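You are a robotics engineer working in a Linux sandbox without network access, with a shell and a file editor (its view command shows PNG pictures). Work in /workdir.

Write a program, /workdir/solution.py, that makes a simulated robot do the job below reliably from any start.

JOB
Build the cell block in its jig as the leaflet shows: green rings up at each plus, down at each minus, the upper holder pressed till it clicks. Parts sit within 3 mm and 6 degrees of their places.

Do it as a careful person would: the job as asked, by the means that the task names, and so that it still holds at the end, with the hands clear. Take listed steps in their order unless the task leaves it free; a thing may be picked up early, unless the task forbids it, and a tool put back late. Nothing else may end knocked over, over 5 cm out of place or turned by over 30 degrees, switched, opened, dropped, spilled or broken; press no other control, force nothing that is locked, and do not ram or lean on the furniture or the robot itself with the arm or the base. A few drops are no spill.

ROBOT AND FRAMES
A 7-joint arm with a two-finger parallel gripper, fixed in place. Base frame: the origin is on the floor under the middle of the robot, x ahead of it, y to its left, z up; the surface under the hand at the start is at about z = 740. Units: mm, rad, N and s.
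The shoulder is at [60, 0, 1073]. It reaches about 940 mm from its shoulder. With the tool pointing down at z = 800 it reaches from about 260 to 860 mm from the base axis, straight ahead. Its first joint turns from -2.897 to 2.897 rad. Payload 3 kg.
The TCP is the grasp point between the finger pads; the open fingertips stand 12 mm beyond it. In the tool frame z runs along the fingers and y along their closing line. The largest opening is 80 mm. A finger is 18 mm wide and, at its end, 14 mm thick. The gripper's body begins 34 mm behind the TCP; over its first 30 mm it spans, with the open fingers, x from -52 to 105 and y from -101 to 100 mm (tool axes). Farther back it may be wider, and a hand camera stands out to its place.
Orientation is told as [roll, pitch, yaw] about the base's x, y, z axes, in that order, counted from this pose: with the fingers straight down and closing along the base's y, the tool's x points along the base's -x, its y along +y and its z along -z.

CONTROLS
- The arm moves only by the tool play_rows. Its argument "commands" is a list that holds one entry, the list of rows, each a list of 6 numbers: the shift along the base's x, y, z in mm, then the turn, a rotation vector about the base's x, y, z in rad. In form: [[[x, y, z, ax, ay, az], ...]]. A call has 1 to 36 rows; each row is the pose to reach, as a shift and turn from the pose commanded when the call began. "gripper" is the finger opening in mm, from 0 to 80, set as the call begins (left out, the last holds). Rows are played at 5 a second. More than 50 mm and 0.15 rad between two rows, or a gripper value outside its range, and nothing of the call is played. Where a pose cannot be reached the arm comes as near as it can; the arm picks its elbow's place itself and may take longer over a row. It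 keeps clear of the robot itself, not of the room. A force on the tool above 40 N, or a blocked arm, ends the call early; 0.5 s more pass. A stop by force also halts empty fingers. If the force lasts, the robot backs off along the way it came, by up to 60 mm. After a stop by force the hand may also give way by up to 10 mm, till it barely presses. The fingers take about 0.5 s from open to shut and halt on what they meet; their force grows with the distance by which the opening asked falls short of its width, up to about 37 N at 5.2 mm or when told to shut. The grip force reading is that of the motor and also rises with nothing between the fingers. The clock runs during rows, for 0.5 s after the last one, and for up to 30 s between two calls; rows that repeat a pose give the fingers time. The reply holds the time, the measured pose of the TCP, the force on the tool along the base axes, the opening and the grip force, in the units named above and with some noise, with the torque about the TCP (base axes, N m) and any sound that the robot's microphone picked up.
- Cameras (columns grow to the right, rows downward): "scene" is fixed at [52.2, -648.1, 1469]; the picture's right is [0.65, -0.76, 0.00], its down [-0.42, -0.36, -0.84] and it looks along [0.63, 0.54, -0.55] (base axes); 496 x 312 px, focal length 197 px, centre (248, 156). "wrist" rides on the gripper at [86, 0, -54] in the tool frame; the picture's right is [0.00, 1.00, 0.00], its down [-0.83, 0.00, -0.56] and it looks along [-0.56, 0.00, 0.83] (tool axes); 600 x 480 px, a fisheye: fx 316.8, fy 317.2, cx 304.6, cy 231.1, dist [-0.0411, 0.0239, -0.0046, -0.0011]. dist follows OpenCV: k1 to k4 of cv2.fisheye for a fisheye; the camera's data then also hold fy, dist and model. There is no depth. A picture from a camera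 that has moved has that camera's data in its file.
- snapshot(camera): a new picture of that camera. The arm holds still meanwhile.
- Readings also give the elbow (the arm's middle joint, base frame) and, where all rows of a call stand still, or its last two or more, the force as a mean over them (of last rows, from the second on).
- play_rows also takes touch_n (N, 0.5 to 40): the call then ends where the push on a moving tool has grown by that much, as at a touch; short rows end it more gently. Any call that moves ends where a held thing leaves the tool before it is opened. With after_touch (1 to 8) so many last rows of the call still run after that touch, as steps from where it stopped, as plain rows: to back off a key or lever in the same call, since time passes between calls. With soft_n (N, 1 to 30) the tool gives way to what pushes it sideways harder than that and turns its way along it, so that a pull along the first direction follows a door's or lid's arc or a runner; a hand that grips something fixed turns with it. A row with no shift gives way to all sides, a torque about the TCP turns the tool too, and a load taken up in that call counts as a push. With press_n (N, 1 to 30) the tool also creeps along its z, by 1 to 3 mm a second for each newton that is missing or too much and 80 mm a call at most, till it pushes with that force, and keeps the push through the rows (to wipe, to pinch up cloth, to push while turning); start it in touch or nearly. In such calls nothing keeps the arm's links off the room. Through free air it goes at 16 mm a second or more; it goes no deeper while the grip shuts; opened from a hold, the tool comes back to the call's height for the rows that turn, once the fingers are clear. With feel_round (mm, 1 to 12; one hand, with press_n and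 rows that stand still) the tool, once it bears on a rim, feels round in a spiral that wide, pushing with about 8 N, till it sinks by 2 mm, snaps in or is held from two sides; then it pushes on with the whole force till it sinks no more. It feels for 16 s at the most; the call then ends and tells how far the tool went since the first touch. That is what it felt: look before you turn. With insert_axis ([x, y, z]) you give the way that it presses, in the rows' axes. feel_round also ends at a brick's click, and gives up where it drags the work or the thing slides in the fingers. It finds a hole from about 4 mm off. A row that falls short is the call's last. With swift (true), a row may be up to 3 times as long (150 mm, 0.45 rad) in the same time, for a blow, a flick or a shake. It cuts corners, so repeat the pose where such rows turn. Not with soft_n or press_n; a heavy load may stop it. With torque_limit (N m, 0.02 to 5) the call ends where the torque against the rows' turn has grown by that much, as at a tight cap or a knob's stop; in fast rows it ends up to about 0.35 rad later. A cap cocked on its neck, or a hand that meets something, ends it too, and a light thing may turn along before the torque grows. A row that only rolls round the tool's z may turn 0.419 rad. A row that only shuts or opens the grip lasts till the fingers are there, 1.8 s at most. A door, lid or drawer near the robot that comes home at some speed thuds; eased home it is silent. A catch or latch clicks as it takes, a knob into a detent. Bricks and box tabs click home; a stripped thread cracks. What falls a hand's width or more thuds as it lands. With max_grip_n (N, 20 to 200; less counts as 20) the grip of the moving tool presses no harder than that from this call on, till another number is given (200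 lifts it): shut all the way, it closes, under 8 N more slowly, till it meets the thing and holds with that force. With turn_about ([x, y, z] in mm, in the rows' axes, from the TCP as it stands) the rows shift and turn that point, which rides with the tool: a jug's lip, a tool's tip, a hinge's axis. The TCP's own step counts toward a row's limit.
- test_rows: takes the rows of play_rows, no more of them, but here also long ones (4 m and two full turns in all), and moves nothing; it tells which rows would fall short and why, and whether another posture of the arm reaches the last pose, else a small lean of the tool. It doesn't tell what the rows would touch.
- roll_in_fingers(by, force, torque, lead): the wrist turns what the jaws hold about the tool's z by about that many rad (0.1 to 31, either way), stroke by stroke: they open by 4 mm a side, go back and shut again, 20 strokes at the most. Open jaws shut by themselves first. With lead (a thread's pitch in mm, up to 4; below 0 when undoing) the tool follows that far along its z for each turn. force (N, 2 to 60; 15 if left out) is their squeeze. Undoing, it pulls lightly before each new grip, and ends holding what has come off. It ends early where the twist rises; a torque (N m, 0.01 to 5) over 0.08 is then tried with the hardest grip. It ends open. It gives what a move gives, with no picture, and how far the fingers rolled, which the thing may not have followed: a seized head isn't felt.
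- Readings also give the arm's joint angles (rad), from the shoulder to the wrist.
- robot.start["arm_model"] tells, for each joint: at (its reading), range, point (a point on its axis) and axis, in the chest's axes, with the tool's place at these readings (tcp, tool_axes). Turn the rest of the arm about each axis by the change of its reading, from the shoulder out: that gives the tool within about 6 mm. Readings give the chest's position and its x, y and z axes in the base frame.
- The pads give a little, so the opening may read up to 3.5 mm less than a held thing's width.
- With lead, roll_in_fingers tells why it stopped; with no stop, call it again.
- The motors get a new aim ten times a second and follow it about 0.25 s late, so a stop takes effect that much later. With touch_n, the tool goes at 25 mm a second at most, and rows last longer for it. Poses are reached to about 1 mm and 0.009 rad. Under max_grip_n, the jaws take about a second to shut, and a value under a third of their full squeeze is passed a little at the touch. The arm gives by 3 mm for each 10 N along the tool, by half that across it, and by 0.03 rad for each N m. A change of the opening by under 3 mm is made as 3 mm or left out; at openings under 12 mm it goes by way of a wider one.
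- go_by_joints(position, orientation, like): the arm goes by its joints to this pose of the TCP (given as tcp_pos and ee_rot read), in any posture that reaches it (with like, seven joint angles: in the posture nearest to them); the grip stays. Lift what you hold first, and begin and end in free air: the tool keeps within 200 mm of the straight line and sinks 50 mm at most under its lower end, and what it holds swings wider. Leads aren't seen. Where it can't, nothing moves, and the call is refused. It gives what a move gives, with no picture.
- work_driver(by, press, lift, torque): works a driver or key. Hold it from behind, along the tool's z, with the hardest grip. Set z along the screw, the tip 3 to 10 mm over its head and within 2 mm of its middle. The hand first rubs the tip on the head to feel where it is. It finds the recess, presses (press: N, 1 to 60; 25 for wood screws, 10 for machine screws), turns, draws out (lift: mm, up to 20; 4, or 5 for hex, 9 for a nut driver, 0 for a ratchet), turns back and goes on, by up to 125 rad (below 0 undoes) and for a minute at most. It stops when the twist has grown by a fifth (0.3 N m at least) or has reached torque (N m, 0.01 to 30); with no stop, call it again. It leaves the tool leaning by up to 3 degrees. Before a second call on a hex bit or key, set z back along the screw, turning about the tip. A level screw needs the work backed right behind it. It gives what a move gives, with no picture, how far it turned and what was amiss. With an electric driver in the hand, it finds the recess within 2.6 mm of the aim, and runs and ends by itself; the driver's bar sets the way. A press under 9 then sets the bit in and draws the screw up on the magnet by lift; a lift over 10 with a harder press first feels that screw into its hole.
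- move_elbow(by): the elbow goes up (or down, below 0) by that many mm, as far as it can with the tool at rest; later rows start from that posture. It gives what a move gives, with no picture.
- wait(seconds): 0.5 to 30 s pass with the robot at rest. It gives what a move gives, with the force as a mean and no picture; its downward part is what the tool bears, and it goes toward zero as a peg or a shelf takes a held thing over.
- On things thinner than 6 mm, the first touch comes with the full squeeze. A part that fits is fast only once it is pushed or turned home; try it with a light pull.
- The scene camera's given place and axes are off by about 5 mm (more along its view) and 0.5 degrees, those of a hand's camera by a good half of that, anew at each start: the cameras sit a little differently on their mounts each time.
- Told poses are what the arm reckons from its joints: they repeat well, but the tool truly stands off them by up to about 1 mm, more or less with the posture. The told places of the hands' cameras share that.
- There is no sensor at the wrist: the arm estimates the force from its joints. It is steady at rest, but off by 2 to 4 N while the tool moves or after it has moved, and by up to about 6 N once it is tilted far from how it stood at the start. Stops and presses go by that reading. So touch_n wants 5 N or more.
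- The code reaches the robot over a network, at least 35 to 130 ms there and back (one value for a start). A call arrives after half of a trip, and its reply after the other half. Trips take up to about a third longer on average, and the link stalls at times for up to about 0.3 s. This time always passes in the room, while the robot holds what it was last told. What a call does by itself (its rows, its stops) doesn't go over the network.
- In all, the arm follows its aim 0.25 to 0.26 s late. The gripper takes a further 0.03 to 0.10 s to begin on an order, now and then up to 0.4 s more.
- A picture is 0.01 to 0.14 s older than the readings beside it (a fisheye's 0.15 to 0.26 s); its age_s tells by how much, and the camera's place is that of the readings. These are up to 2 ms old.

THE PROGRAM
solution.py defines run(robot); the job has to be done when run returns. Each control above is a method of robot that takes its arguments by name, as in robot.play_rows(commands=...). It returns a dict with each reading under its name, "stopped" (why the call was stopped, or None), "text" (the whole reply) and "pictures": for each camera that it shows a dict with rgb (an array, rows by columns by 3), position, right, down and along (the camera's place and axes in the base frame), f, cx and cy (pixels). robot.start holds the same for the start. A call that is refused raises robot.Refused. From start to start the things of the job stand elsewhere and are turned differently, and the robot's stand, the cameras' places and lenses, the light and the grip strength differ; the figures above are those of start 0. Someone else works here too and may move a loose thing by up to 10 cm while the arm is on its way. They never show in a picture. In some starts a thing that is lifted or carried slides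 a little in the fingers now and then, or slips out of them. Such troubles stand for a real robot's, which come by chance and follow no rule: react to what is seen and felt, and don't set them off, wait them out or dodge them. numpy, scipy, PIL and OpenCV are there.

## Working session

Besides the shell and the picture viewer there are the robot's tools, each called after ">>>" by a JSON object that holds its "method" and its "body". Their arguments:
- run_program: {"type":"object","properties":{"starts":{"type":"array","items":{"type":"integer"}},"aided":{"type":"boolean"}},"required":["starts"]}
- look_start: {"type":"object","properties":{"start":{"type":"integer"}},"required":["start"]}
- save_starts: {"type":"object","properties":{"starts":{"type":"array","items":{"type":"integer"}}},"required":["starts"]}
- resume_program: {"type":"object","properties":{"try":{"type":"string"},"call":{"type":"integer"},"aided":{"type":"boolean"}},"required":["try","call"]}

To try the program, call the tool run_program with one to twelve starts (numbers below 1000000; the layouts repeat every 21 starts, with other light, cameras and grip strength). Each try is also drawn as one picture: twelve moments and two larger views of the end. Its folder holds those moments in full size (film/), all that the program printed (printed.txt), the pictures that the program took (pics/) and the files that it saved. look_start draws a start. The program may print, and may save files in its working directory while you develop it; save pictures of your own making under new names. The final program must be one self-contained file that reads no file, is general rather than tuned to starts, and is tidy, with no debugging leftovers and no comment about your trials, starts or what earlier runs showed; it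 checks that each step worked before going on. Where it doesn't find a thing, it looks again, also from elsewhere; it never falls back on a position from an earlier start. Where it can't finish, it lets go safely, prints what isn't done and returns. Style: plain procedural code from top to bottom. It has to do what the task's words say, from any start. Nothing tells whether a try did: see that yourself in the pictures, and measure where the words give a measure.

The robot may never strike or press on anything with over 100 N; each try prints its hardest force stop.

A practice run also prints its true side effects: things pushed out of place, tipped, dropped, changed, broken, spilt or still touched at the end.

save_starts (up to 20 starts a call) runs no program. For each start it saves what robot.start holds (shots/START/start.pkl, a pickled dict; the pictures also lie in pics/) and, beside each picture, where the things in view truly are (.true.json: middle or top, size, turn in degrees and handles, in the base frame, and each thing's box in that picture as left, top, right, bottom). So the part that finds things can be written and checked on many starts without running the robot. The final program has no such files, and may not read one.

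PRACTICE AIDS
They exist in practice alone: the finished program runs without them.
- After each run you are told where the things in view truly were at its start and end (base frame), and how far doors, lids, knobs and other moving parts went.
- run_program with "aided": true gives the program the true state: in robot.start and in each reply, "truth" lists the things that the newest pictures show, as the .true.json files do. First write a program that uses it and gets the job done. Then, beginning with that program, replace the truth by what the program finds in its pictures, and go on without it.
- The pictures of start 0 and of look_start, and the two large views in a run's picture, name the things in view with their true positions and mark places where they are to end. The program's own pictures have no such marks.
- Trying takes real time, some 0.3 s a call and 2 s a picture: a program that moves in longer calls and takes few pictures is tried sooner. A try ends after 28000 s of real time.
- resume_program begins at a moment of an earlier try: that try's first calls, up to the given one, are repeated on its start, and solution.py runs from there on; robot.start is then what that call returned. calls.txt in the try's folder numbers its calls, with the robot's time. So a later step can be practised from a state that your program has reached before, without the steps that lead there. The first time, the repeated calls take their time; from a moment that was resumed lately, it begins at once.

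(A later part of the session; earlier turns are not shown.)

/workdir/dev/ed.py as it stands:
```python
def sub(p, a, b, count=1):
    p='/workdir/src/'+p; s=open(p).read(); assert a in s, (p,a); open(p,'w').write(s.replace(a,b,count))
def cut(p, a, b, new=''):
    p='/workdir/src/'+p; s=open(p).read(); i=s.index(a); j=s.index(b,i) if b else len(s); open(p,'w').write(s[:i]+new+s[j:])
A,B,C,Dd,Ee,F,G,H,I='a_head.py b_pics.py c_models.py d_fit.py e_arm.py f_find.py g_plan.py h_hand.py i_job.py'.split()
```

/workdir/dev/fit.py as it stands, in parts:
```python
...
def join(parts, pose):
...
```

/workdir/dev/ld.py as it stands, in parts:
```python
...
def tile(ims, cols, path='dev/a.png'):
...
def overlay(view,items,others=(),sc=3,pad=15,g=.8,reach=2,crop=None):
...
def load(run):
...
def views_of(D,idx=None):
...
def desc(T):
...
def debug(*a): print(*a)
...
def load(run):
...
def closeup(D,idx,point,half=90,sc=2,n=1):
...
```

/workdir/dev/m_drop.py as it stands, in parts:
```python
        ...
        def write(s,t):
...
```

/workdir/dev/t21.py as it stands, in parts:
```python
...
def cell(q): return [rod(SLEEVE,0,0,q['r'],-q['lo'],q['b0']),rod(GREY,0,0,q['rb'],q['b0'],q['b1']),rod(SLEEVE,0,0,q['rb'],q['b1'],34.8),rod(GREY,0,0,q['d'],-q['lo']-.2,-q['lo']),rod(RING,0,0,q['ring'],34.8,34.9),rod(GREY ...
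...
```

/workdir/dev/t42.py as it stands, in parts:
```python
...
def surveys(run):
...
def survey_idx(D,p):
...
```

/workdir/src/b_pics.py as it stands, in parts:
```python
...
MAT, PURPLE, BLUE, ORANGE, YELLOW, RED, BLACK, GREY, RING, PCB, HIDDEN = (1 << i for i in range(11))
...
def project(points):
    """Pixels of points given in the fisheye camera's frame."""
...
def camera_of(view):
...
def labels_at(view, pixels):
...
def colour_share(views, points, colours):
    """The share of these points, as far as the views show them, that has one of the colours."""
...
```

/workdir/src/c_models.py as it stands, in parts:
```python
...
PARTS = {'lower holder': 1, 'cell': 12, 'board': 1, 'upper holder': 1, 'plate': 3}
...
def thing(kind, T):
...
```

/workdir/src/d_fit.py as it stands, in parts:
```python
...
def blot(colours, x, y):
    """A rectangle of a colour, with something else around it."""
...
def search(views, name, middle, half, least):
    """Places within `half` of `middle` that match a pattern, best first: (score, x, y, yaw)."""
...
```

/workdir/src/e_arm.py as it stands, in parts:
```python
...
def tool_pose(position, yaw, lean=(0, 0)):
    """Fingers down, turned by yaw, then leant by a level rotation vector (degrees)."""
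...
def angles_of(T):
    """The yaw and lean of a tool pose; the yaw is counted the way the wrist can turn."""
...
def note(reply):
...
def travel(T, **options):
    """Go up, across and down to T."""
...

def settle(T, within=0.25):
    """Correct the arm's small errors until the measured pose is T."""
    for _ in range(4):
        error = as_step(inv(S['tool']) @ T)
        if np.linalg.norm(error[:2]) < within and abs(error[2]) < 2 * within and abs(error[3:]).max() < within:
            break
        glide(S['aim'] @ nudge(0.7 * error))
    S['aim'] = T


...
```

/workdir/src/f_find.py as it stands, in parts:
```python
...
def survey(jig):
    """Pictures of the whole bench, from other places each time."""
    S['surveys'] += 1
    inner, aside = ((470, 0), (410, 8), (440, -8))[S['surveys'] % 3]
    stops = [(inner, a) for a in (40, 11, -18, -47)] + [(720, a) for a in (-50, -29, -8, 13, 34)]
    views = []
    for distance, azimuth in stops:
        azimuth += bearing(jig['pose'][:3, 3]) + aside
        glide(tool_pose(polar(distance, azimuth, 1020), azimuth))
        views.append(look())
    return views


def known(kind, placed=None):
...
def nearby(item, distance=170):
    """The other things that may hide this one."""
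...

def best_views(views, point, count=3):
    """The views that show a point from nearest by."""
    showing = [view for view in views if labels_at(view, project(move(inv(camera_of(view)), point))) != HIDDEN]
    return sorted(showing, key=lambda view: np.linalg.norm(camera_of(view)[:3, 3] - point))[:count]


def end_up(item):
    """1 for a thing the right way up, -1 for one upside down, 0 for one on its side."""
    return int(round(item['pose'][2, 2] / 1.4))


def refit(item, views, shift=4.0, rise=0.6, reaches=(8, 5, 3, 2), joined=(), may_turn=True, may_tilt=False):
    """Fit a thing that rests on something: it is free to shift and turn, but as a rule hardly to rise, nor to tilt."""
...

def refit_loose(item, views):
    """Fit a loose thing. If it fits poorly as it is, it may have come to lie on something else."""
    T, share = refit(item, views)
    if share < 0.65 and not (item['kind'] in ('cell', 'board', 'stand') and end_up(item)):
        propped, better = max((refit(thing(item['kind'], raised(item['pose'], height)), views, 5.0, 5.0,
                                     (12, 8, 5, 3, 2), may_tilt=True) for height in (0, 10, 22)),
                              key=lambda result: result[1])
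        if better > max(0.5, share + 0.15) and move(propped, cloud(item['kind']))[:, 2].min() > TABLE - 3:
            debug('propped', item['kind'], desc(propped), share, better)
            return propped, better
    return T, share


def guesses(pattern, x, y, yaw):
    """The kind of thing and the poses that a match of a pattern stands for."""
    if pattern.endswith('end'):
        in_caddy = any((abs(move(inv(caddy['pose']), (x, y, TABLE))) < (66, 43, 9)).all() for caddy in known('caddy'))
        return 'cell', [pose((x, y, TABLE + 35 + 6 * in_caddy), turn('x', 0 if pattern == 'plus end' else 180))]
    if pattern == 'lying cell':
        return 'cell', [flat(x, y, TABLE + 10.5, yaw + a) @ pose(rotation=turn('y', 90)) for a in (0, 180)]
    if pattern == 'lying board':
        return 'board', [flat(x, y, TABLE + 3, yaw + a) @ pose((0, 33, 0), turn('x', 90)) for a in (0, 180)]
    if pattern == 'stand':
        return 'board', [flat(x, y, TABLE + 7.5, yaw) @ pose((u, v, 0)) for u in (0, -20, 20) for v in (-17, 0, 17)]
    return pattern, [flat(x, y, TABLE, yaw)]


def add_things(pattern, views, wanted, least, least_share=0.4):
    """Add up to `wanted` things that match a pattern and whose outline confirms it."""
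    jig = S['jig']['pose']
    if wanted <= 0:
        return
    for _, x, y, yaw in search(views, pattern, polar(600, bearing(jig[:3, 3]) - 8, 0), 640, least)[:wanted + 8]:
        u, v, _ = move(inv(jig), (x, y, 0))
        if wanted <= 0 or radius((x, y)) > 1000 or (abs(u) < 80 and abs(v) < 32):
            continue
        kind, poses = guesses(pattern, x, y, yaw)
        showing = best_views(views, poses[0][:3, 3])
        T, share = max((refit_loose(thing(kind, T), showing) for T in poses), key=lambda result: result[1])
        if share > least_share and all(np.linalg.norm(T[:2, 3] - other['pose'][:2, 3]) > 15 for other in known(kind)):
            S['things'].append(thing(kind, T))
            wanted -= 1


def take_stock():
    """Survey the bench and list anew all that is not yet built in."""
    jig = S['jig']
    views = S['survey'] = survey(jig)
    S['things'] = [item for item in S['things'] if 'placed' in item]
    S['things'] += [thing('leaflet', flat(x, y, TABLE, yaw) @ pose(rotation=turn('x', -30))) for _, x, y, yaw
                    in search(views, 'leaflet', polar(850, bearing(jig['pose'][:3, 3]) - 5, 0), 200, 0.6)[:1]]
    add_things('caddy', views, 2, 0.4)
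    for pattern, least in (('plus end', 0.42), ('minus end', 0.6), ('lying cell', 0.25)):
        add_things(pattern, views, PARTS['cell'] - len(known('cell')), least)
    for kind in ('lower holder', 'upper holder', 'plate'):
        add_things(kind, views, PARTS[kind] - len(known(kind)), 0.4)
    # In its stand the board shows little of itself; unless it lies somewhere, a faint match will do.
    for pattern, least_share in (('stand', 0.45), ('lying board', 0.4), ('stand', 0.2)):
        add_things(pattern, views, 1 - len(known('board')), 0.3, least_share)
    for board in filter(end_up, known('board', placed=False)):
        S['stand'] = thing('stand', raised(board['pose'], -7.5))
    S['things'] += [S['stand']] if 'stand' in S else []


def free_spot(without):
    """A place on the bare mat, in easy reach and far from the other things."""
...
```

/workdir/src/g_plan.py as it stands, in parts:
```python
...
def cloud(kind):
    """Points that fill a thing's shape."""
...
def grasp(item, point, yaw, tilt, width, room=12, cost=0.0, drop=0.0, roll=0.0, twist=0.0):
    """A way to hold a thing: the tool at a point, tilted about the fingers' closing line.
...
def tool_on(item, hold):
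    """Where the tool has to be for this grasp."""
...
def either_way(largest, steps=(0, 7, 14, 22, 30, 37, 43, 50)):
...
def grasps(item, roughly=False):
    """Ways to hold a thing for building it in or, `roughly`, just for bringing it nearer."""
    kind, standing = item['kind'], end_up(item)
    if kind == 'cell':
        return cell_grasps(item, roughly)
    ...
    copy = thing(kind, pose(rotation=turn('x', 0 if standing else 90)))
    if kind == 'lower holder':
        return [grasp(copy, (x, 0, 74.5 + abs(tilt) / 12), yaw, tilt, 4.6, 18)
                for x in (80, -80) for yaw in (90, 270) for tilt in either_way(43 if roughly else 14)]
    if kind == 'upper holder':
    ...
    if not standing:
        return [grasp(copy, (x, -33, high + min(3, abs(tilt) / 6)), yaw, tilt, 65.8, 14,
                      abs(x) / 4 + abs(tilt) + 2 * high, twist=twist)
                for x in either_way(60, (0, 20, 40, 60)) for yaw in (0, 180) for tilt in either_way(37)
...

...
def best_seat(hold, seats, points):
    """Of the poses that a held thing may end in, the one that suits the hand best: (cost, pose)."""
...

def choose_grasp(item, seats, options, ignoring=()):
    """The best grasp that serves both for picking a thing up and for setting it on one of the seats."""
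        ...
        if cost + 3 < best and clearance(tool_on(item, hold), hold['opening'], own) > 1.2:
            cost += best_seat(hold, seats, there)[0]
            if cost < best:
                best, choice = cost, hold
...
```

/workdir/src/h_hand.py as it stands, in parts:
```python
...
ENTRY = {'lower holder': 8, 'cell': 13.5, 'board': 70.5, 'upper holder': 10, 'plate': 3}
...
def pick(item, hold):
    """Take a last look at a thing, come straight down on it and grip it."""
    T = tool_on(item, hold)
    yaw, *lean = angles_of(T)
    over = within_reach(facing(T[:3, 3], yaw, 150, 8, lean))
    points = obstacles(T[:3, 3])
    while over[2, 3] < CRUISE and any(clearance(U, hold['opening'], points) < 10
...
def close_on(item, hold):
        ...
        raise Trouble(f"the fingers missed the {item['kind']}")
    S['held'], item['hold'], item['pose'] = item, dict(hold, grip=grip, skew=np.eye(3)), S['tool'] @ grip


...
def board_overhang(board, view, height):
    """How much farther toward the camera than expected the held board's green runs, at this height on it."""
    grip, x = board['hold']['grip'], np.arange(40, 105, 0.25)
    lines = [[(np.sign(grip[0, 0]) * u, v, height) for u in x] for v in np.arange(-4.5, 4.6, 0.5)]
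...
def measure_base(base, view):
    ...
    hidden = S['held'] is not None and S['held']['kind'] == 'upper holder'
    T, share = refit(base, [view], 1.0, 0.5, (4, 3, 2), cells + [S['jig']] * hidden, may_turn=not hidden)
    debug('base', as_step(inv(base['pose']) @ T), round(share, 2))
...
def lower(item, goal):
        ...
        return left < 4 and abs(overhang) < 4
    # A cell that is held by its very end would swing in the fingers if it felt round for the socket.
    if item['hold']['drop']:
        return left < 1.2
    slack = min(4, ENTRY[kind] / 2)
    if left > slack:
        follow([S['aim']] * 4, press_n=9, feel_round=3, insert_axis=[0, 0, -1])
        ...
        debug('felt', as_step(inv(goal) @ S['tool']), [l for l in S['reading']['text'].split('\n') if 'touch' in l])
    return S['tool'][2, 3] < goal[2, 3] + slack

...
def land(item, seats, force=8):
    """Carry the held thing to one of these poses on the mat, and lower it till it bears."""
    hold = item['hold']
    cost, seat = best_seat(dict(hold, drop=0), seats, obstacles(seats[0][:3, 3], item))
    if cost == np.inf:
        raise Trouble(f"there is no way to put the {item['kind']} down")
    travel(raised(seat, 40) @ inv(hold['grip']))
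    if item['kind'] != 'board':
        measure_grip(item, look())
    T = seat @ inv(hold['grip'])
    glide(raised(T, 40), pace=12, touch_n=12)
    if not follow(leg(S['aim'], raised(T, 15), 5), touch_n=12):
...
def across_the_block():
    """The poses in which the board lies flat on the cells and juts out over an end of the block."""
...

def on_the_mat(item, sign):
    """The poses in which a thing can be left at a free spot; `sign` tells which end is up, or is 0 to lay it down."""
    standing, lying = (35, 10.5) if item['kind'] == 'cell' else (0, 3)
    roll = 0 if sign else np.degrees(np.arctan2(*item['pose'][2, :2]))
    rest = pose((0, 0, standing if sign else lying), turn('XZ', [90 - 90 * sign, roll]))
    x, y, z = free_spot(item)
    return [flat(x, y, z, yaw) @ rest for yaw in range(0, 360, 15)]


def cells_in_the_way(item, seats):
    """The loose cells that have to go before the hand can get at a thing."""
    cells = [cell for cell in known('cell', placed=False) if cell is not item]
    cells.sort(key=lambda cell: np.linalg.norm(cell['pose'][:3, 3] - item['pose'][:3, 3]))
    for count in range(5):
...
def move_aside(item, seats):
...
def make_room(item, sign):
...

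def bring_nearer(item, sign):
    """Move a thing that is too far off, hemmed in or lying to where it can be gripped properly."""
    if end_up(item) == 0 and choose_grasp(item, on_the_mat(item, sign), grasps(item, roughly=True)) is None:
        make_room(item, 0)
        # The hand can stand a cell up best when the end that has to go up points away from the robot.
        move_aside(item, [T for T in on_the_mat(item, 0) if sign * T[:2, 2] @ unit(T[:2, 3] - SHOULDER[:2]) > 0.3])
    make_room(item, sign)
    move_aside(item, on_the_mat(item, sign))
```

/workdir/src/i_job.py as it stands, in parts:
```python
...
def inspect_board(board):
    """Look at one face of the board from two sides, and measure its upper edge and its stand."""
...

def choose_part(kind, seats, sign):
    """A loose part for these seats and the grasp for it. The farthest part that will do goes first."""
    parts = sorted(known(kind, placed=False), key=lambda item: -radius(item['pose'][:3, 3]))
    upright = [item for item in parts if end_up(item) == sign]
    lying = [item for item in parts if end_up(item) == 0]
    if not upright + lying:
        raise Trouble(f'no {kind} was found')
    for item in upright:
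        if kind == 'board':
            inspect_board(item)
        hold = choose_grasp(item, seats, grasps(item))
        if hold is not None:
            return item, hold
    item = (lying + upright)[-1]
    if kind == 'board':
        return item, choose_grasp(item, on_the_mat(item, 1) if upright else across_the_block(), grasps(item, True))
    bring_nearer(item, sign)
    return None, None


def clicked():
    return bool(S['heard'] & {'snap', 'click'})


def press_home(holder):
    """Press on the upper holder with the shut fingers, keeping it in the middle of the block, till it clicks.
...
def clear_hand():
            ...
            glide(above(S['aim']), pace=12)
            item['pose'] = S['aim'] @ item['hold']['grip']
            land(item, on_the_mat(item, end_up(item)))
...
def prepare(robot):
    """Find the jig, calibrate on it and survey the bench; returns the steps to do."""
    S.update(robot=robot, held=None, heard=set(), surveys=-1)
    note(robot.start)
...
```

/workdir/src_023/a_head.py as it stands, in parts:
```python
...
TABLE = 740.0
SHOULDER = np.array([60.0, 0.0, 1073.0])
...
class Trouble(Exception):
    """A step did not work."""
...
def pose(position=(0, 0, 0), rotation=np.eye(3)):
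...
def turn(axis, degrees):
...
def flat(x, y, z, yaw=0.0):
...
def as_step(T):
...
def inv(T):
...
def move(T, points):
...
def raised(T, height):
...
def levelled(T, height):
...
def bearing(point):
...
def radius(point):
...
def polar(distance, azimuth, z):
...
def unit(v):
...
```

```bash
cd /workdir && python - <<'E'
import pickle,glob
for s in range(21):
    try: d=pickle.load(open(f'shots/{s}/start.pkl','rb'))
    except Exception as e: print(s,'-'); continue
    print(s,d['tcp_pos'],d['ee_rot'],d['joint angles'])
print(d['arm_model'])
E
python - <<'E'
import pickle,zlib,glob,re
for r in sorted(glob.glob('/workdir/runs/02[36]_*')):
    out=[]
    for f in sorted(glob.glob(r+'/state_*.pkl'),key=lambda f:int(re.findall(r'(\d+)\.pkl',f)[0])):
        S=pickle.loads(zlib.decompress(open(f,'rb').read())); out.append(S['reading']['joint angles'][2])
    print(r[-12:],' '.join(f'{x:.1f}' for x in out))
E
```

```text
0 [372.5, 310.8, 1037.5] [0.0, 0.0, 0.0] [0.777, -0.281, 0.007, 2.468, 0.002, 0.955, 0.782]
1 [388.2, 175.3, 1024.8] [0.0, -0.001, 0.0] [0.457, -0.489, 0.035, 2.688, 0.017, 0.942, 0.476]
2 [499.4, 88.1, 1034.1] [0.002, 0.0, 0.0] [0.194, -0.255, 0.003, 2.452, 0.002, 0.942, 0.195]
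3 [454.9, -203.0, 979.7] [0.0, 0.0, 0.0] [0.55, -0.335, -1.028, 2.517, -0.387, 0.843, -0.187]
4 [443.1, 226.2, 1058.7] [-0.002, 0.002, 0.0] [0.524, -0.293, 0.009, 2.421, 0.003, 1.014, 0.532]
5 [406.6, -14.8, 1067.0] [0.0, -0.002, 0.0] [-0.026, -0.634, -0.016, 2.681, -0.01, 1.093, -0.033]
6 [484.8, 19.9, 992.8] [0.002, 0.0, 0.0] [0.042, -0.258, 0.003, 2.574, 0.003, 0.826, 0.044]
7 [418.8, 33.2, 1060.8] [0.0, 0.0, 0.0] [0.086, -0.578, 0.005, 2.656, 0.005, 1.061, 0.089]
8 [358.2, 158.0, 1083.3] [0.0, 0.0, 0.002] [0.461, -0.681, 0.023, 2.669, 0.016, 1.155, 0.471]
9 [386.9, 292.4, 1047.1] [0.0, 0.0, 0.0] [0.73, -0.298, 0.0, 2.461, 0.0, 0.979, 0.73]
10 [450.7, 170.2, 1050.6] [0.0, 0.0, -0.002] [0.393, -0.344, 0.017, 2.491, 0.007, 0.993, 0.407]
11 [442.2, 239.4, 983.1] [0.0, 0.0, 0.0] [0.559, -0.164, 0.002, 2.506, 0.0, 0.799, 0.56]
12 [373.3, -250.2, 1083.9] [0.0, 0.0, 0.0] [-0.278, -0.492, -0.363, 2.501, -0.188, 1.114, -0.517]
13 [460.8, -143.2, 984.9] [0.0, 0.0, 0.0] [0.169, -0.276, -0.517, 2.578, -0.185, 0.815, -0.204]
14 [438.8, -163.9, 1051.3] [0.0, 0.002, -0.002] [-0.101, -0.403, -0.293, 2.527, -0.134, 1.009, -0.298]
15 [539.5, 59.0, 1089.4] [0.0, 0.0, 0.0] [0.108, -0.208, 0.014, 2.253, 0.003, 1.094, 0.119]
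16 [374.7, -120.1, 1049.8] [0.0, 0.0, 0.0] [-0.339, -0.653, -0.024, 2.738, -0.017, 1.056, -0.349]
17 [513.8, -48.4, 1058.2] [0.0, 0.001, 0.0] [-0.079, -0.257, -0.026, 2.388, -0.009, 1.011, -0.099]
18 [299.2, 363.8, 1015.5] [0.0, 0.0, -0.004] [0.974, -0.265, 0.014, 2.515, 0.005, 0.892, 0.988]
19 [402.2, 230.4, 993.3] [0.0, 0.0, 0.0] [0.592, -0.298, 0.002, 2.611, 0.0, 0.829, 0.592]
20 -
{'at': [0.59097, -0.2981, 0.00122, 2.61154, 0.00017, 0.82921, 0.59184], 'range': [[-2.86234, 2.86234], [-1.72788, 1.72788], [-2.86234, 2.86234], [0.10472, 3.03687], [-2.86234, 2.86234], [-0.57596, 3.12414], [-3.64774, 2.07694]], 'point': [[60.0, 0.0, 0.0], [60.0, 0.0, 0.0], [-17.1, -51.7, 302.1], [48.4, -7.7, 326.3], [329.4, 181.3, 127.4], [329.4, 181.3, 127.4], [402.4, 230.3, 20.3]], 'axis': [[0.0, 0.0, 1.0], [-0.5572, 0.8304, 0.0], [-0.2438, -0.1636, 0.9559], [-0.5582, 0.8297, -0.0003], [0.6114, 0.411, -0.6762], [-0.5581, 0.8298, -0.0002], [-0.0007, -0.0007, -1.0]], 'slides': [False, False, False, False, False, False, False], 'tcp': [402.3, 230.3, -79.7], 'tool_axes': [[-1.0, -0.0002, 0.0007], [-0.0002, 1.0, -0.0007], [-0.0007, -0.0007, -1.0]]}
/023_start10 0.5 0.2 0.6 0.4 0.5 0.5 0.5 0.5 0.7 0.7 0.7 0.8 0.8 0.7 0.5 0.5 0.4 0.6
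/023_start11 0.4 0.4 0.1 0.2 0.2 0.2 0.2 0.2 0.2 0.3 0.5 0.4 0.4 0.3 0.5 0.0 -0.0 -0.1 -0.3 -0.3 -0.4
/023_start12 0.8 0.6 1.1 0.7 0.7 0.7 0.7 0.5 0.9 0.9 0.4 1.0 0.5 0.9 1.0 0.9 1.0 1.0
/023_start13 0.3 0.1 0.2 0.2 0.2 0.2 0.2 -0.7 -0.4 -0.5 -1.0 -0.3 -0.4 -0.4 -0.4 -0.3 -0.4 -0.4 -0.5
/023_start14 0.7 0.5 1.0 0.7 0.6 0.6 0.7 0.7 0.6 0.8 0.8 0.8 1.0 1.2 1.3 -0.8 -0.5 -0.5 -0.5 -0.6 -0.4
/023_start18 0.3 0.0 0.3 0.1 0.3 0.2 0.2 0.2 0.2 0.6 0.4 0.4 0.1 0.1 0.1 0.3 0.4 0.4 0.7 0.6 0.6
s/023_start3 0.0 -0.3 0.4 0.1 -0.1 -0.0 -0.2 -0.1 0.2 0.1 0.1 0.2 -0.3 -0.3 0.1 0.2 0.2 0.1
s/023_start4 0.4 0.2 0.6 0.3 0.3 0.3 0.3 0.2 0.5 0.4 0.4 0.1 0.4 0.1
s/023_start5 0.9 0.7 1.2 1.2 1.2 1.2 1.2 1.2 1.2 1.3 1.3 1.2 1.2 1.0 1.4 1.1 1.5 1.6 1.6 1.6 1.6
s/023_start7 0.7 0.6 1.1 0.7 0.7 0.7 0.7 0.8 0.8 1.0 1.0 0.9 0.8 0.9 1.0 1.4 1.3 1.3 1.3 1.3
s/023_start8 0.5 0.2 0.6 0.4 0.3 0.4 0.4 0.3 0.6 0.6 0.6 0.7 0.7 0.6 0.7 0.8 1.2 1.4 1.5 1.6
s/023_start9 0.3 -0.0 0.3 0.5 0.2 0.1 0.1 -0.0 0.1 0.3 0.3 -0.2 -0.0 0.2 -0.1 0.0 0.0 0.1 0.0
/026_start21 0.9 1.2 1.4 1.4 1.4 1.4 1.5 1.5 1.4 1.5 1.5 1.2 1.4 1.4 1.2 1.4 1.6 1.3 1.1 1.3 0.3 0.8 0.9 0.9 0.5 0.6 0.7 0.6 0.7 0.6 0.8 1.3 1.4 1.5 1.4
/026_start22 0.2 -0.1 0.3 0.1 0.1 0.1 0.1 0.3 0.2 0.3 0.1 -0.3 -0.2 -0.2 -0.0 0.3 0.2 0.2 0.3 0.3 0.5 -0.0 0.5 -0.1 -0.2 -0.1 -0.2 -0.2
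/026_start23 1.2 1.4 1.5 1.5 1.5 1.5 1.5 1.5 1.5
/026_start24 0.8 0.6 0.4 0.2 0.1 -0.1 -0.3 -0.5 -0.7
/026_start25 0.6 0.9 1.2 1.2 1.4 1.4 1.5 1.4 1.4 1.3 1.3 1.4 1.4 1.6 1.6 1.6 1.6 1.6 1.6
/026_start27 0.5 0.8 0.6 0.4 0.7 0.7 0.7 0.7 0.7 1.0 0.9 0.8 1.0 1.0 0.8 0.8 1.4 1.6 1.6 1.6 1.6 1.6
/026_start28 1.0 1.3 1.3 1.4 1.3 1.3 1.2 1.4 1.5 1.5 1.5 1.5 1.3 1.2 1.4 1.4 0.4 0.9 0.6 0.7 1.1 1.2 1.4 1.4 1.4
/026_start29 0.4 0.1 0.5 0.3 0.3 0.3 0.3 0.3 0.5 0.5 0.5 0.2 0.8 0.8 1.4 1.4 1.6 1.6 1.6 1.6 1.6 1.6
/026_start36 0.6 0.6 0.3 0.9 0.6 0.6 0.7 0.6 0.5 0.6 0.6 0.9 0.9 0.8 0.5 1.0 0.8 1.2 1.5 1.4 1.4
/026_start37 0.5 0.4 0.0 0.1 0.3 0.2 0.2 0.2 0.2 0.3 0.4 0.0 0.2 0.2 0.3 0.5 0.4 0.3 0.5 0.5 1.2 1.4 1.4 1.4 1.6 1.6 1.6
/026_start38 0.7 0.9 0.6 1.1 0.9 0.9 0.9 0.8 0.9 0.7 1.2 1.3 1.3 1.2 0.9 1.3 1.0 1.2 1.3 1.4 1.3 1.3 1.5 1.6
/026_start40 0.3 0.0 0.6 0.3 0.5 0.5 0.4 0.4 0.4 0.2 0.0 0.2 0.4 0.4 0.3 0.4 0.0 0.0 0.6 0.3 0.2 0.1 -0.1 -0.1 -0.0 0.1 -0.1 -0.0 0.1 0.0 0.1
```

```bash
cd /workdir && grep -v '^chest' runs/026_start21/full.txt | sed -n '/STEP board/,/STEP upper/p' | grep -v CHECKPOINT | cut -c1-190 | head -90
```

```text
[782 p200] STEP board
[786 p202] locate board [1.6  0.85 0.46] 0.95
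[786 p202] inspect [ 0.01 -0.17  0.16 -0.61 -0.    0.  ] [ 0.09 -0.55 -7.32  0.61  0.   -0.01]
[786 p202] PART board [701.44 608.09 747.5 ] [ -8.07  -5.2  -36.63] [70.   -0.   69.08]
[789 p203] locate stand [ 0.12 -1.13  0.41] 0.88
[791 p204] locate stand [0.5  0.24 0.19] 0.8
[791 p204] locate stand [-0.52 -0.04  0.1 ] 0.83
[798 p204] pick board [ 0.22 -0.46 -0.07  0.07 -0.19 -0.05] width 0.8 35.1
[806 p204] landed [ 0.02 -0.29  0.24 -0.2  -0.11 -0.41] [0.2, -1.2, 7.1]
[812 p204] pick board [-0.18  0.21 -0.1   0.11 -0.17 -0.29] width 0.8 35.0
[814 p204] FORCED DROP board [467.3 345.7 919.9]
[815 p204] >> None {'heard': 'thud'} [553.0, 212.4, 919.8]
board: the board was dropped on purpose
[836 p213] STEP board
[836 p213] PART board [466.3  338.13 743.17] [82.47  0.    0.  ] [-0. 13. 33.]
[838 p214] locate board [1.14 0.5  0.42] 0.89
[840 p215] locate board [ 0.21  0.62 -0.43] 0.88
[840 p215] locate board [-0.08 -0.42  0.24] 0.88
[843 p215] pick board [ 0.03 -0.53  3.6   0.11 -0.11 -0.21] width 64.7 35.1
[845 p215] >> stopped in row 14: the held thing left the tool; the command {'heard': 'thud'} [546.8, 206.8, 919.9]
board: the board slipped out of the fingers
[866 p224] STEP board
[866 p224] PART board [453.96 265.83 743.54] [49.36  0.    0.  ] [-60.  11.  33.]
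[868 p225] locate board [ 1.17  0.23 -0.59] 0.83
[870 p226] locate board [-0.17  0.13  0.29] 0.87
[870 p226] locate board [ 0.15  0.01 -0.2 ] 0.86
[874 p226] pick board [ 0.12 -0.05  1.55  0.    0.    0.26] width 68.2 35.1
board: the fingers missed the board
[895 p235] STEP board
[895 p235] PART board [454.69 264.87 742.91] [47.48  0.    0.  ] [-60.  11.  33.]
[897 p236] locate board [0.9  0.08 0.51] 0.83
[899 p237] locate board [ 0.04  0.09 -0.41] 0.85
[899 p237] locate board [-0.    0.01  0.11] 0.84
[902 p237] pick board [ 0.38  0.7   1.42  0.    0.06 -0.32] width 68.6 35.4
board: the fingers missed the board
[923 p246] STEP board
[923 p246] PART board [454.38 266.13 743.74] [45.93  0.    0.  ] [-60.  11.  33.]
[925 p247] locate board [ 0.74  0.04 -0.24] 0.84
[927 p248] locate board [ 0.16  0.38 -0.17] 0.86
[927 p248] locate board [-0.02 -0.08 -0.05] 0.86
[930 p248] pick board [-0.39 -0.12  1.68  0.11 -0.   -0.21] width 69.0 35.2
board: the fingers missed the board
[951 p257] STEP board
[951 p257] PART board [454.33 266.62 743.24] [57.17  0.    0.  ] [-60.  11.  33.]
[953 p258] locate board [ 0.43 -0.03  0.46] 0.84
[955 p259] locate board [ 0.36  0.28 -0.71] 0.81
[955 p259] locate board [-0.14 -0.03  0.14] 0.83
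[959 p259] pick board [ 0.35  0.14  1.53  0.11 -0.11 -0.31] width 64.7 35.2
[964 p259] landed [-0.75  0.12  0.41  0.11 -0.29 -0.15] [-1.4, -0.9, 2.8]
[968 p260] locate board [ 0.83 -0.7   0.04] 0.86
[977 p260] pick board [-0.12  0.06 -0.14 -0.32 -0.21  0.41] width 0.8 35.4
[982 p260] landed [-0.17 -0.49 -7.06  0.12  0.21  0.23] [0.1, -1.7, 2.1]
[985 p260] pick board [ 0.13 -0.18  0.4   0.11  0.    0.23] width 0.8 35.1
[988 p261] board [ 0.    0.05 -0.   -0.07 -0.   -0.17] 0.83 overhang -0.15000000000000568
[988 p261] base [-0.22  0.21  0.84  0.    0.    0.04] 0.84
[994 p261] settled [-0.4   0.27  0.28  0.33 -0.11 -0.06] [-1.6, 0.1, -0.8]
[995 p261] threaded [  0.2   -0.19 -47.92  -0.07  -0.29  -0.06] [-0.7, -0.7, -0.6]
[996 p261] down [-0.1  -0.43  0.38 -0.07 -0.29 -0.06] [-0.3, -1.4, 1.9]
[997 p262] overhang 0.09999999999999432
[1001 p263] placed [0.2  0.38 1.08] [0.   0.   0.03] 0.66
[1001 p263] STEP upper holder
```

```bash
cd /workdir && cat > dev/t46.py <<'E'
__name__='x'
exec(open('dev/t42.py').read())
ims=[]
for run in ('026_start23','026_start24'):
    D=load(run)
    for p in surveys(run)[:3]:
        idx=survey_idx(D,p); V=views_of(D,idx)
        S['things']=D['pics'][p+1]['things']; S['jig']=S['things'][0]
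        c=search(V,'lower holder',polar(600,bearing(S['jig']['pose'][:3,3])-8,0),640,0.15)[:4]
        print(run,p,np.array(c))
    x,y=c[0][1:3]
    ims+=closeup(D,idx,np.array([x,y,760.]),110,2,3)
tile(ims,3)
E
python dev/t46.py; grep -h -B3 -A2 FORCED runs/026_start2[34]/full.txt | cut -c1-150
```

```text
026_start23 28 [[  0.51 760.92 233.05  76.  ]]
026_start23 39 [[  0.57 762.92 233.05  72.  ]]
026_start23 50 [[  0.56 766.92 233.05  72.  ]]
026_start24 27 [[  0.61 730.88 225.12 132.  ]]
026_start24 38 [[  0.56 730.88 229.12 132.  ]]
026_start24 49 [[  0.6  730.88 231.12 132.  ]]
[34 p17] locate lower holder [ 0.15 -0.21  0.42] 0.99
[34 p17] locate lower holder [-0.13 -0.01  0.11] 0.95
[37 p17] pick lower holder [ 0.02 -0.2  -0.5   0.06 -0.17  0.1 ] width 4.6 42.7
[39 p17] FORCED DROP lower holder [664.6 177.2 920.1]
[40 p17] >> None {'heard': 'thud'} [593.9, 119.6, 919.7]
lower holder: the lower holder was dropped on purpose
--
[32 p16] locate lower holder [ 0.06 -0.34  0.84] 0.98
[32 p16] locate lower holder [-0.04  0.13 -0.2 ] 0.99
[39 p16] pick lower holder [ 0.25  0.39  0.12 -0.17 -0.23 -0.24] width 4.6 33.9
[41 p16] FORCED DROP lower holder [750.1 122.9 920.3]
lower holder: the lower holder was dropped on purpose
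[67 p27] placed [0. 0. 0.] [-0. -0.  0.] 0.0
```

View /workdir/dev/a.png

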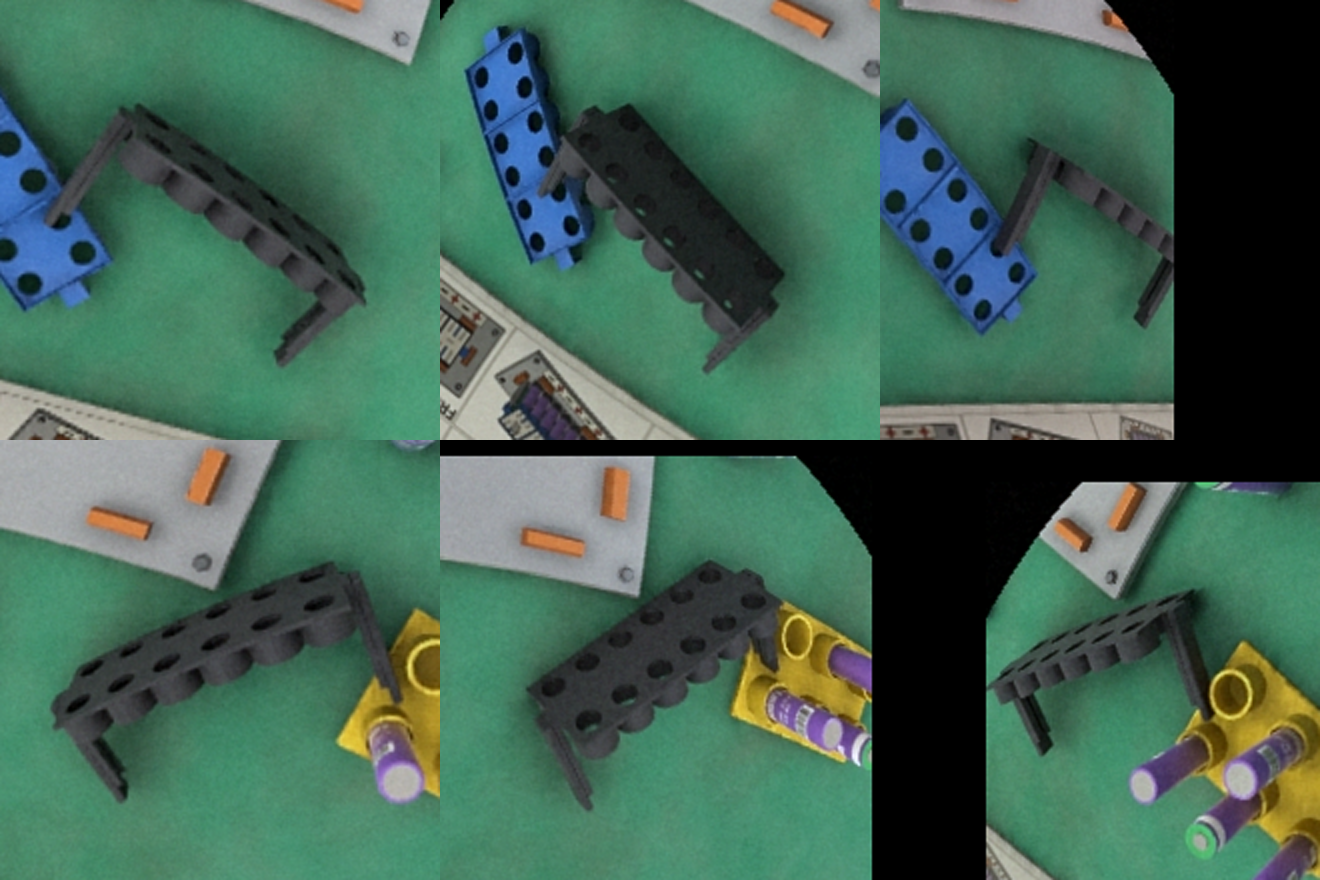

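```bash
cd /workdir && rm -rf src_026 && cp -r src src_026 && cat > dev/e1.py <<'E'
exec(open('/workdir/dev/ed.py').read())
import re
# ---- the measured grip lives on the item, the planned one in the hold
for f in (H,I):
    p='/workdir/src/'+f; s=open(p).read()
    s=s.replace("item['hold']['grip']","item['grip']").replace("board['hold']['grip']","board['grip']")
    open(p,'w').write(s)
sub(H,"""    S['held'], item['hold'], item['pose'] = item, dict(hold, grip=grip, skew=np.eye(3)), S['tool'] @ grip
""","""    S['held'] = item
    item.update(hold=hold, grip=grip, pose=S['tool'] @ grip)
""")
sub(H,"""    hold = item['hold']
    cost, seat = best_seat(dict(hold, drop=0), seats,""","""    cost, seat = best_seat(dict(item['hold'], drop=0), seats,""")
sub(H,"travel(raised(seat, 40) @ inv(hold['grip']))","travel(raised(seat, 40) @ inv(item['grip']))")
sub(H,"    T = seat @ inv(hold['grip'])\n","    T = seat @ inv(item['grip'])\n")

# ---- posture
sub(Ee,"""def settle(T, within=0.25):""",'''def straighten_arm():
    """Over many moves the elbow wanders round to the side; bring it back in line with the arm."""
    if abs(S['reading']['joint angles'][2]) > 0.5:
        azimuth = bearing(S['aim'][:3, 3])
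        T, yaw = tool_pose(polar(460, azimuth, 1020), azimuth), float(np.radians(azimuth))
        travel(T)
        note(S['robot'].go_by_joints(position=T[:3, 3].tolist(), orientation=[0, 0, yaw],
                                     like=[yaw, -0.3, 0, 2.55, 0, 0.9, 0]))
        S['aim'] = T
        debug('straight', S['reading']['joint angles'], (S['tool'] - T)[:3, 3])


def settle(T, within=0.25):''')
sub(F,"""    S['surveys'] += 1
""","""    straighten_arm()
    S['surveys'] += 1
""")

# ---- views that show the whole thing
cut(F,"def best_views","def end_up",'''def best_views(views, point, count=3):
    """The views that show a point, and what is around it, from nearest by."""
    around = point + 40 * np.array([(0, 0, 0), (1, 0, 0), (-1, 0, 0), (0, 1, 0), (0, -1, 0)])
    costs = []
    for view in views:
        hidden = labels_at(view, project(move(inv(camera_of(view)), around))) == HIDDEN
        costs.append(np.inf if hidden[0] else np.linalg.norm(camera_of(view)[:3, 3] - point) + 100 * hidden.sum())
    return [views[k] for k in np.argsort(costs)[:count] if costs[k] < np.inf]


''')
cut(F,"def refit_loose","def guesses",'''def band_share(cell, views):
    """How well the white band shows at the end of a lying cell that is taken for plus."""
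    return colour_share(views, move(raised(cell['pose'], 10.3), [(0, 0, z) for z in (27, 28.6, 30)]), GREY)


def refit_loose(item, views):
    """Fit a loose thing. If it fits poorly as it is, it may have come to lie on something else."""
    kind, (T, share) = item['kind'], refit(item, views)
    if share < 0.65 and not (kind in ('cell', 'board', 'stand') and end_up(item)):
        propped, better = max((refit(thing(kind, raised(item['pose'], height)), views, 5.0, 5.0, (12, 8, 5, 3, 2),
                                     may_tilt=True) for height in (0, 10, 22)), key=lambda result: result[1])
        if better > max(0.5, share + 0.15) and move(propped, cloud(kind))[:, 2].min() > TABLE - 3:
            debug('propped', kind, desc(propped), share, better)
            T, share = propped, better
    return T, share


''')
sub(F,"""        return 'cell', [flat(x, y, TABLE + 10.5, yaw + a) @ pose(rotation=turn('y', 90)) for a in (0, 180)]
""","""        return 'cell', [flat(x, y, TABLE + 10.3, yaw + a) @ pose((5, 0, 0), turn('y', 90)) for a in (0, 180)]
    if pattern == 'lying holder':
        return 'lower holder', [flat(x, y, TABLE + 32, yaw + a) @ pose((0, v, 0), turn('x', 105))
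                                for a in (0, 180) for v in (0, 10, 20)]
""")
sub(Dd,"""    'lying cell':""","""    'lying holder': (TABLE + 28, range(0, 180, 4), blot(BLACK, 76, 20)),
    'lying cell':""")
E
python dev/e1.py; cat > dev/t47.py <<'E'
__name__='x'
exec(open('dev/t42.py').read())
ims=[]
for run in ('026_start23','026_start24'):
    D=load(run)
    for p in surveys(run)[:3]:
        idx=survey_idx(D,p); V=views_of(D,idx)
        S['things']=D['pics'][p+1]['things']; S['jig']=S['things'][0]
        c=search(V,'lying holder',polar(600,bearing(S['jig']['pose'][:3,3])-8,0),640,0.15)[:4]
        print(run,p,np.array(c))
        _,x,y,yaw=c[0]
        kind,poses=guesses('lying holder',x,y,yaw); show=best_views(V,poses[0][:3,3])
        t=time.time(); R=[refit_loose(thing(kind,T),show) for T in poses]
        print([round(r[1],2) for r in R],time.time()-t)
        T,sh=max(R,key=lambda r:r[1]); print(desc(T),'tilt',np.degrees(np.arccos(T[2,2])),move(inv(flat(x,y,740,yaw)),T[:3,3]))
    ims+=[overlay(v,[thing(kind,T)],nearby(thing(kind,T)),sc=2) for v in show]
tile(ims,3)
E
python dev/t47.py | grep -v propped
```

```text
026_start23 28 [[  0.54 760.69 250.81  68.  ]
 [  0.16 942.69 208.81  96.  ]
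 [  0.16 160.69 252.81 140.  ]
 [  0.16 158.69 254.81 140.  ]]
[np.float64(0.91), np.float64(0.91), np.float64(0.9), np.float64(0.22), np.float64(0.13), np.float64(0.13)] 5.886340141296387
[747.91 243.38 772.36 yaw 70.68 tilt 53.15 -18.66] tilt 100.51066689534592 [-11.67   9.06  32.36]
026_start23 39 [[  0.53 760.69 254.81  68.  ]
 [  0.15 950.69 206.81  48.  ]]
[np.float64(0.92), np.float64(0.65), np.float64(0.68), np.float64(0.19), np.float64(0.16), np.float64(0.14)] 3.9984238147735596
[747.80 243.53 771.89 yaw 70.69 tilt 53.16 -18.64] tilt 100.52930189080251 [-15.29   7.72  31.89]
026_start23 50 [[   0.53  756.69  252.81   68.  ]
 [   0.18 1120.69   -9.19   88.  ]
 [   0.18 1120.69  -11.19   88.  ]
 [   0.18 1120.69  -13.19   88.  ]]
[np.float64(0.91), np.float64(0.9), np.float64(0.9), np.float64(0.19), np.float64(0.08), np.float64(0.12)] 5.4895477294921875
[747.67 243.48 772.29 yaw 70.61 tilt 53.16 -18.73] tilt 100.33684741474806 [-12.03   4.86  32.29]
026_start24 27 [[   0.62  734.65  210.88  132.  ]
 [   0.17 1008.65   68.88   76.  ]]
[np.float64(0.78), np.float64(0.78), np.float64(0.74), np.float64(0.09), np.float64(0.14), np.float64(0.08)] 4.302257061004639
[719.28 215.15 772.14 yaw 132.97 tilt 40.49 37.73] tilt 105.0 [13.45  8.56 32.14]
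026_start24 38 [[  0.59 718.65 228.88 132.  ]]
[np.float64(0.79), np.float64(0.78), np.float64(0.79), np.float64(0.21), np.float64(0.13), np.float64(0.12)] 4.165971994400024
[719.92 215.82 772.64 yaw 132.91 tilt 40.53 37.68] tilt 105.0 [-10.56   7.8   32.64]
026_start24 49 [[  0.56 732.65 210.88 132.  ]
 [  0.17 994.65  62.88 104.  ]]
[np.float64(0.77), np.float64(0.77), np.float64(0.76), np.float64(0.11), np.float64(0.12), np.float64(0.09)] 4.096339702606201
[719.45 215.73 772.56 yaw 132.71 tilt 40.66 37.54] tilt 105.0 [12.43  6.56 32.56]
```

View /workdir/dev/a.png

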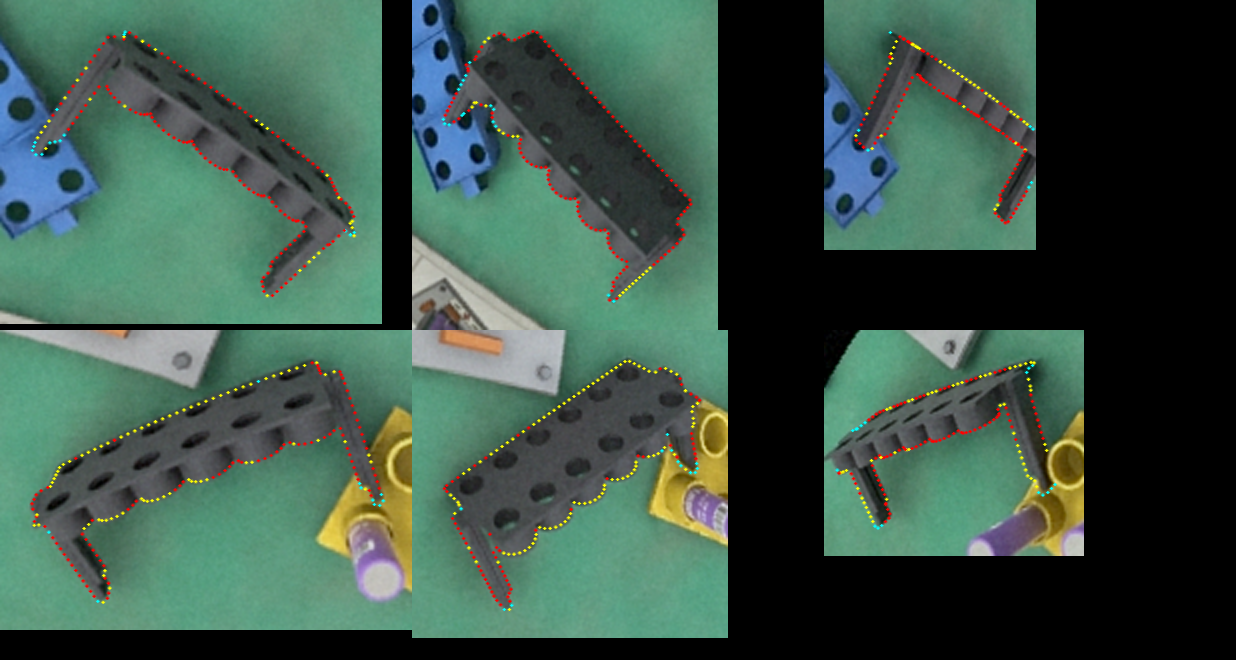

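```bash
cd /workdir && cat > dev/e2.py <<'E'
exec(open('/workdir/dev/ed.py').read())
sub(F,"for a in (0, 180) for v in (0, 10, 20)]","for a in (0, 180) for v in (0, 12)]")
cut(F,"def band_share","def refit_loose",'''def band_shows(cell, views):
    """Whether the white band shows at that end of a lying cell which is taken for plus."""
    return colour_share(views, move(raised(cell, 10.3), [(0, 0, z) for z in (27, 28.6, 30)]), GREY) > 0.7


''')
sub(F,"""    kind, (T, share) = item['kind'], refit(item, views)
    if share < 0.65 and not (kind in ('cell', 'board', 'stand') and end_up(item)):""",
"""    kind, lying = item['kind'], end_up(item) == 0
    T, share = refit(item, views, may_tilt=lying and kind == 'lower holder')
    if share < 0.65 and (lying or kind not in ('cell', 'board', 'stand')):""")
cut(F,"def add_things","def take_stock",'''def add_things(pattern, views, wanted, least, least_share=0.4):
    """Add up to `wanted` things that match a pattern and whose outline confirms it."""
    jig = S['jig']['pose']
    # The block's place is left out, and for the grey plates all of the grey jig.
    left_out = (115, 58) if pattern == 'plate' else (80, 32)
    if wanted <= 0:
        return
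    for _, x, y, yaw in search(views, pattern, polar(600, bearing(jig[:3, 3]) - 8, 0), 640, least)[:wanted + 8]:
        if wanted <= 0 or radius((x, y)) > 1000 or (abs(move(inv(jig), (x, y, 0))[:2]) < left_out).all():
            continue
        kind, poses = guesses(pattern, x, y, yaw)
        showing = best_views(views, poses[0][:3, 3])
        fits = [refit_loose(thing(kind, T), showing) for T in poses]
        if pattern == 'lying cell':
            fits = [(T, share + (0.2 if band_shows(T, showing) else -0.2)) for T, share in fits]
        T, share = max(fits, key=lambda result: result[1])
        if share > least_share and all(np.linalg.norm(T[:2, 3] - other['pose'][:2, 3]) > 15 for other in known(kind)):
            S['things'].append(thing(kind, T))
            wanted -= 1


''')
sub(F,"""        add_things(kind, views, PARTS[kind] - len(known(kind)), 0.4)
""","""        add_things(kind, views, PARTS[kind] - len(known(kind)), 0.4)
    add_things('lying holder', views, 1 - len(known('lower holder')), 0.3)
""")
sub(G,"""    if kind == 'lower holder':
        return [grasp(copy, (x, 0, 74.5""","""    if kind == 'lower holder' and not standing:
        return [grasp(copy, (x, -along, 7), yaw, tilt, 8.7, 16, abs(along - 40) / 4)
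                for x in (78, -78) for along in (28, 40, 50) for yaw in (90, 270) for tilt in either_way(43)]
    if kind == 'lower holder':
        return [grasp(copy, (x, 0, 74.5""")
sub(G,"abs(x) / 4 + abs(tilt) + 2 * high, twist=twist)","abs(x) / 4 + abs(tilt) + 2 * abs(twist) + 2 * high, twist=twist)")
sub(G,'''def choose_grasp(''','''def times_tried(T):
    """How often the hand has gone for a thing at this place, and from this side."""
    steps = [as_step(inv(T) @ earlier) for earlier in S['tried']]
    return sum(np.linalg.norm(step[:3]) < 15 and np.linalg.norm(step[3:]) < 10 for step in steps)


def choose_grasp(''')
sub(G,"""            cost += best_seat(hold, seats, there)[0]
""","""            cost += best_seat(hold, seats, there)[0] + 8 * times_tried(tool_on(item, hold))
""")
sub(H,"""    T = tool_on(item, hold)
    yaw, *lean = angles_of(T)
""","""    T = tool_on(item, hold)
    S['tried'].append(T)
    yaw, *lean = angles_of(T)
""")
sub(I,"held=None, heard=set(), surveys=-1)","held=None, heard=set(), tried=[], surveys=-1)")
cut(H,"def on_the_mat","def cells_in_the_way",'''def on_the_mat(item, sign):
    """The poses in which a thing can be left at a free spot; `sign` tells which end is up, or is 0 to lay it down."""
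    tilts, roll = [90 - 90 * sign], 0 if sign else np.degrees(np.arctan2(*item['pose'][2, :2]))
    if item['kind'] == 'lower holder' and not end_up(item):
        # On its side the holder leans on its posts; it rights itself once it is most of the way up.
        tilts = [15, 30] if sign else [111]
    rests = [pose(rotation=turn('XZ', [tilt, roll])) for tilt in tilts]
    x, y, z = free_spot(item)
    return [flat(x, y, z - move(rest, cloud(item['kind']))[:, 2].min(), yaw) @ rest
            for rest in rests for yaw in range(0, 360, 15)]


''')
cut(H,"def bring_nearer",None,'''def bring_nearer(item, sign):
    """Move a thing that is too far off, hemmed in, lying or upside down to where it can be gripped properly."""
    if end_up(item) != sign and choose_grasp(item, on_the_mat(item, sign), grasps(item, roughly=True)) is None:
        make_room(item, 0)
        # The hand can stand a thing up best when the end that has to go up points away from the robot.
        move_aside(item, [T for T in on_the_mat(item, 0) if sign * T[:2, 2] @ unit(T[:2, 3] - SHOULDER[:2]) > 0.3])
    make_room(item, sign)
    move_aside(item, on_the_mat(item, sign))
    if item['kind'] == 'lower holder':
        item['pose'] = levelled(item['pose'], TABLE)
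''')
sub(H,"""    # A cell that is held by its very end would swing in the fingers if it felt round for the socket.
    if item['hold']['drop']:
        return left < 1.2
    slack = min(4, ENTRY[kind] / 2)
    if left > slack:""","""    # Feeling round would swing a cell that is held by its very end, and with a plate it would drag the block.
    if item['hold']['drop'] or kind == 'plate':
        return left < 1.2
    if left > 4:""")
sub(H,"    return S['tool'][2, 3] < goal[2, 3] + slack","    return S['tool'][2, 3] < goal[2, 3] + 4")
sub(H,"refit(base, [view], 1.0, 0.5, (4, 3, 2),","refit(base, [view], 1.0, 0.5, (6, 4, 3, 2),")
cut(I,"def choose_part","def clicked",'''def choose_part(kind, seats, sign):
    """A loose part for these seats and the grasp for it. The farthest part that will do goes first."""
    parts = sorted(known(kind, placed=False), key=lambda item: -radius(item['pose'][:3, 3]))
    if not parts:
        raise Trouble(f'no {kind} was found')
    for item in parts:
        if end_up(item) == sign:
            if kind == 'board':
                inspect_board(item)
            hold = choose_grasp(item, seats, grasps(item))
            if hold is not None:
                return item, hold
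    # A cell that stands the other way up is turned over only if it is not needed as it is.
    spare = [item for item in parts if end_up(item) != -sign
             or sum(end_up(other) == -sign for other in known(kind)) > PARTS[kind] / 2]
    if not spare:
        raise Trouble(f'no {kind} for this place was found')
    item = min(spare, key=lambda item: (S['moved'].count(item), -sign * end_up(item), radius(item['pose'][:3, 3])))
    if kind == 'board':
        return item, choose_grasp(item, on_the_mat(item, 1) if end_up(item) else across_the_block(), grasps(item, True))
    bring_nearer(item, sign)
    return None, None


''')
E
python dev/e2.py; grep -n "S\['moved'\]" src/*.py
```

```text
src/i_job.py:49:    item = min(spare, key=lambda item: (S['moved'].count(item), -sign * end_up(item), radius(item['pose'][:3, 3])))
```

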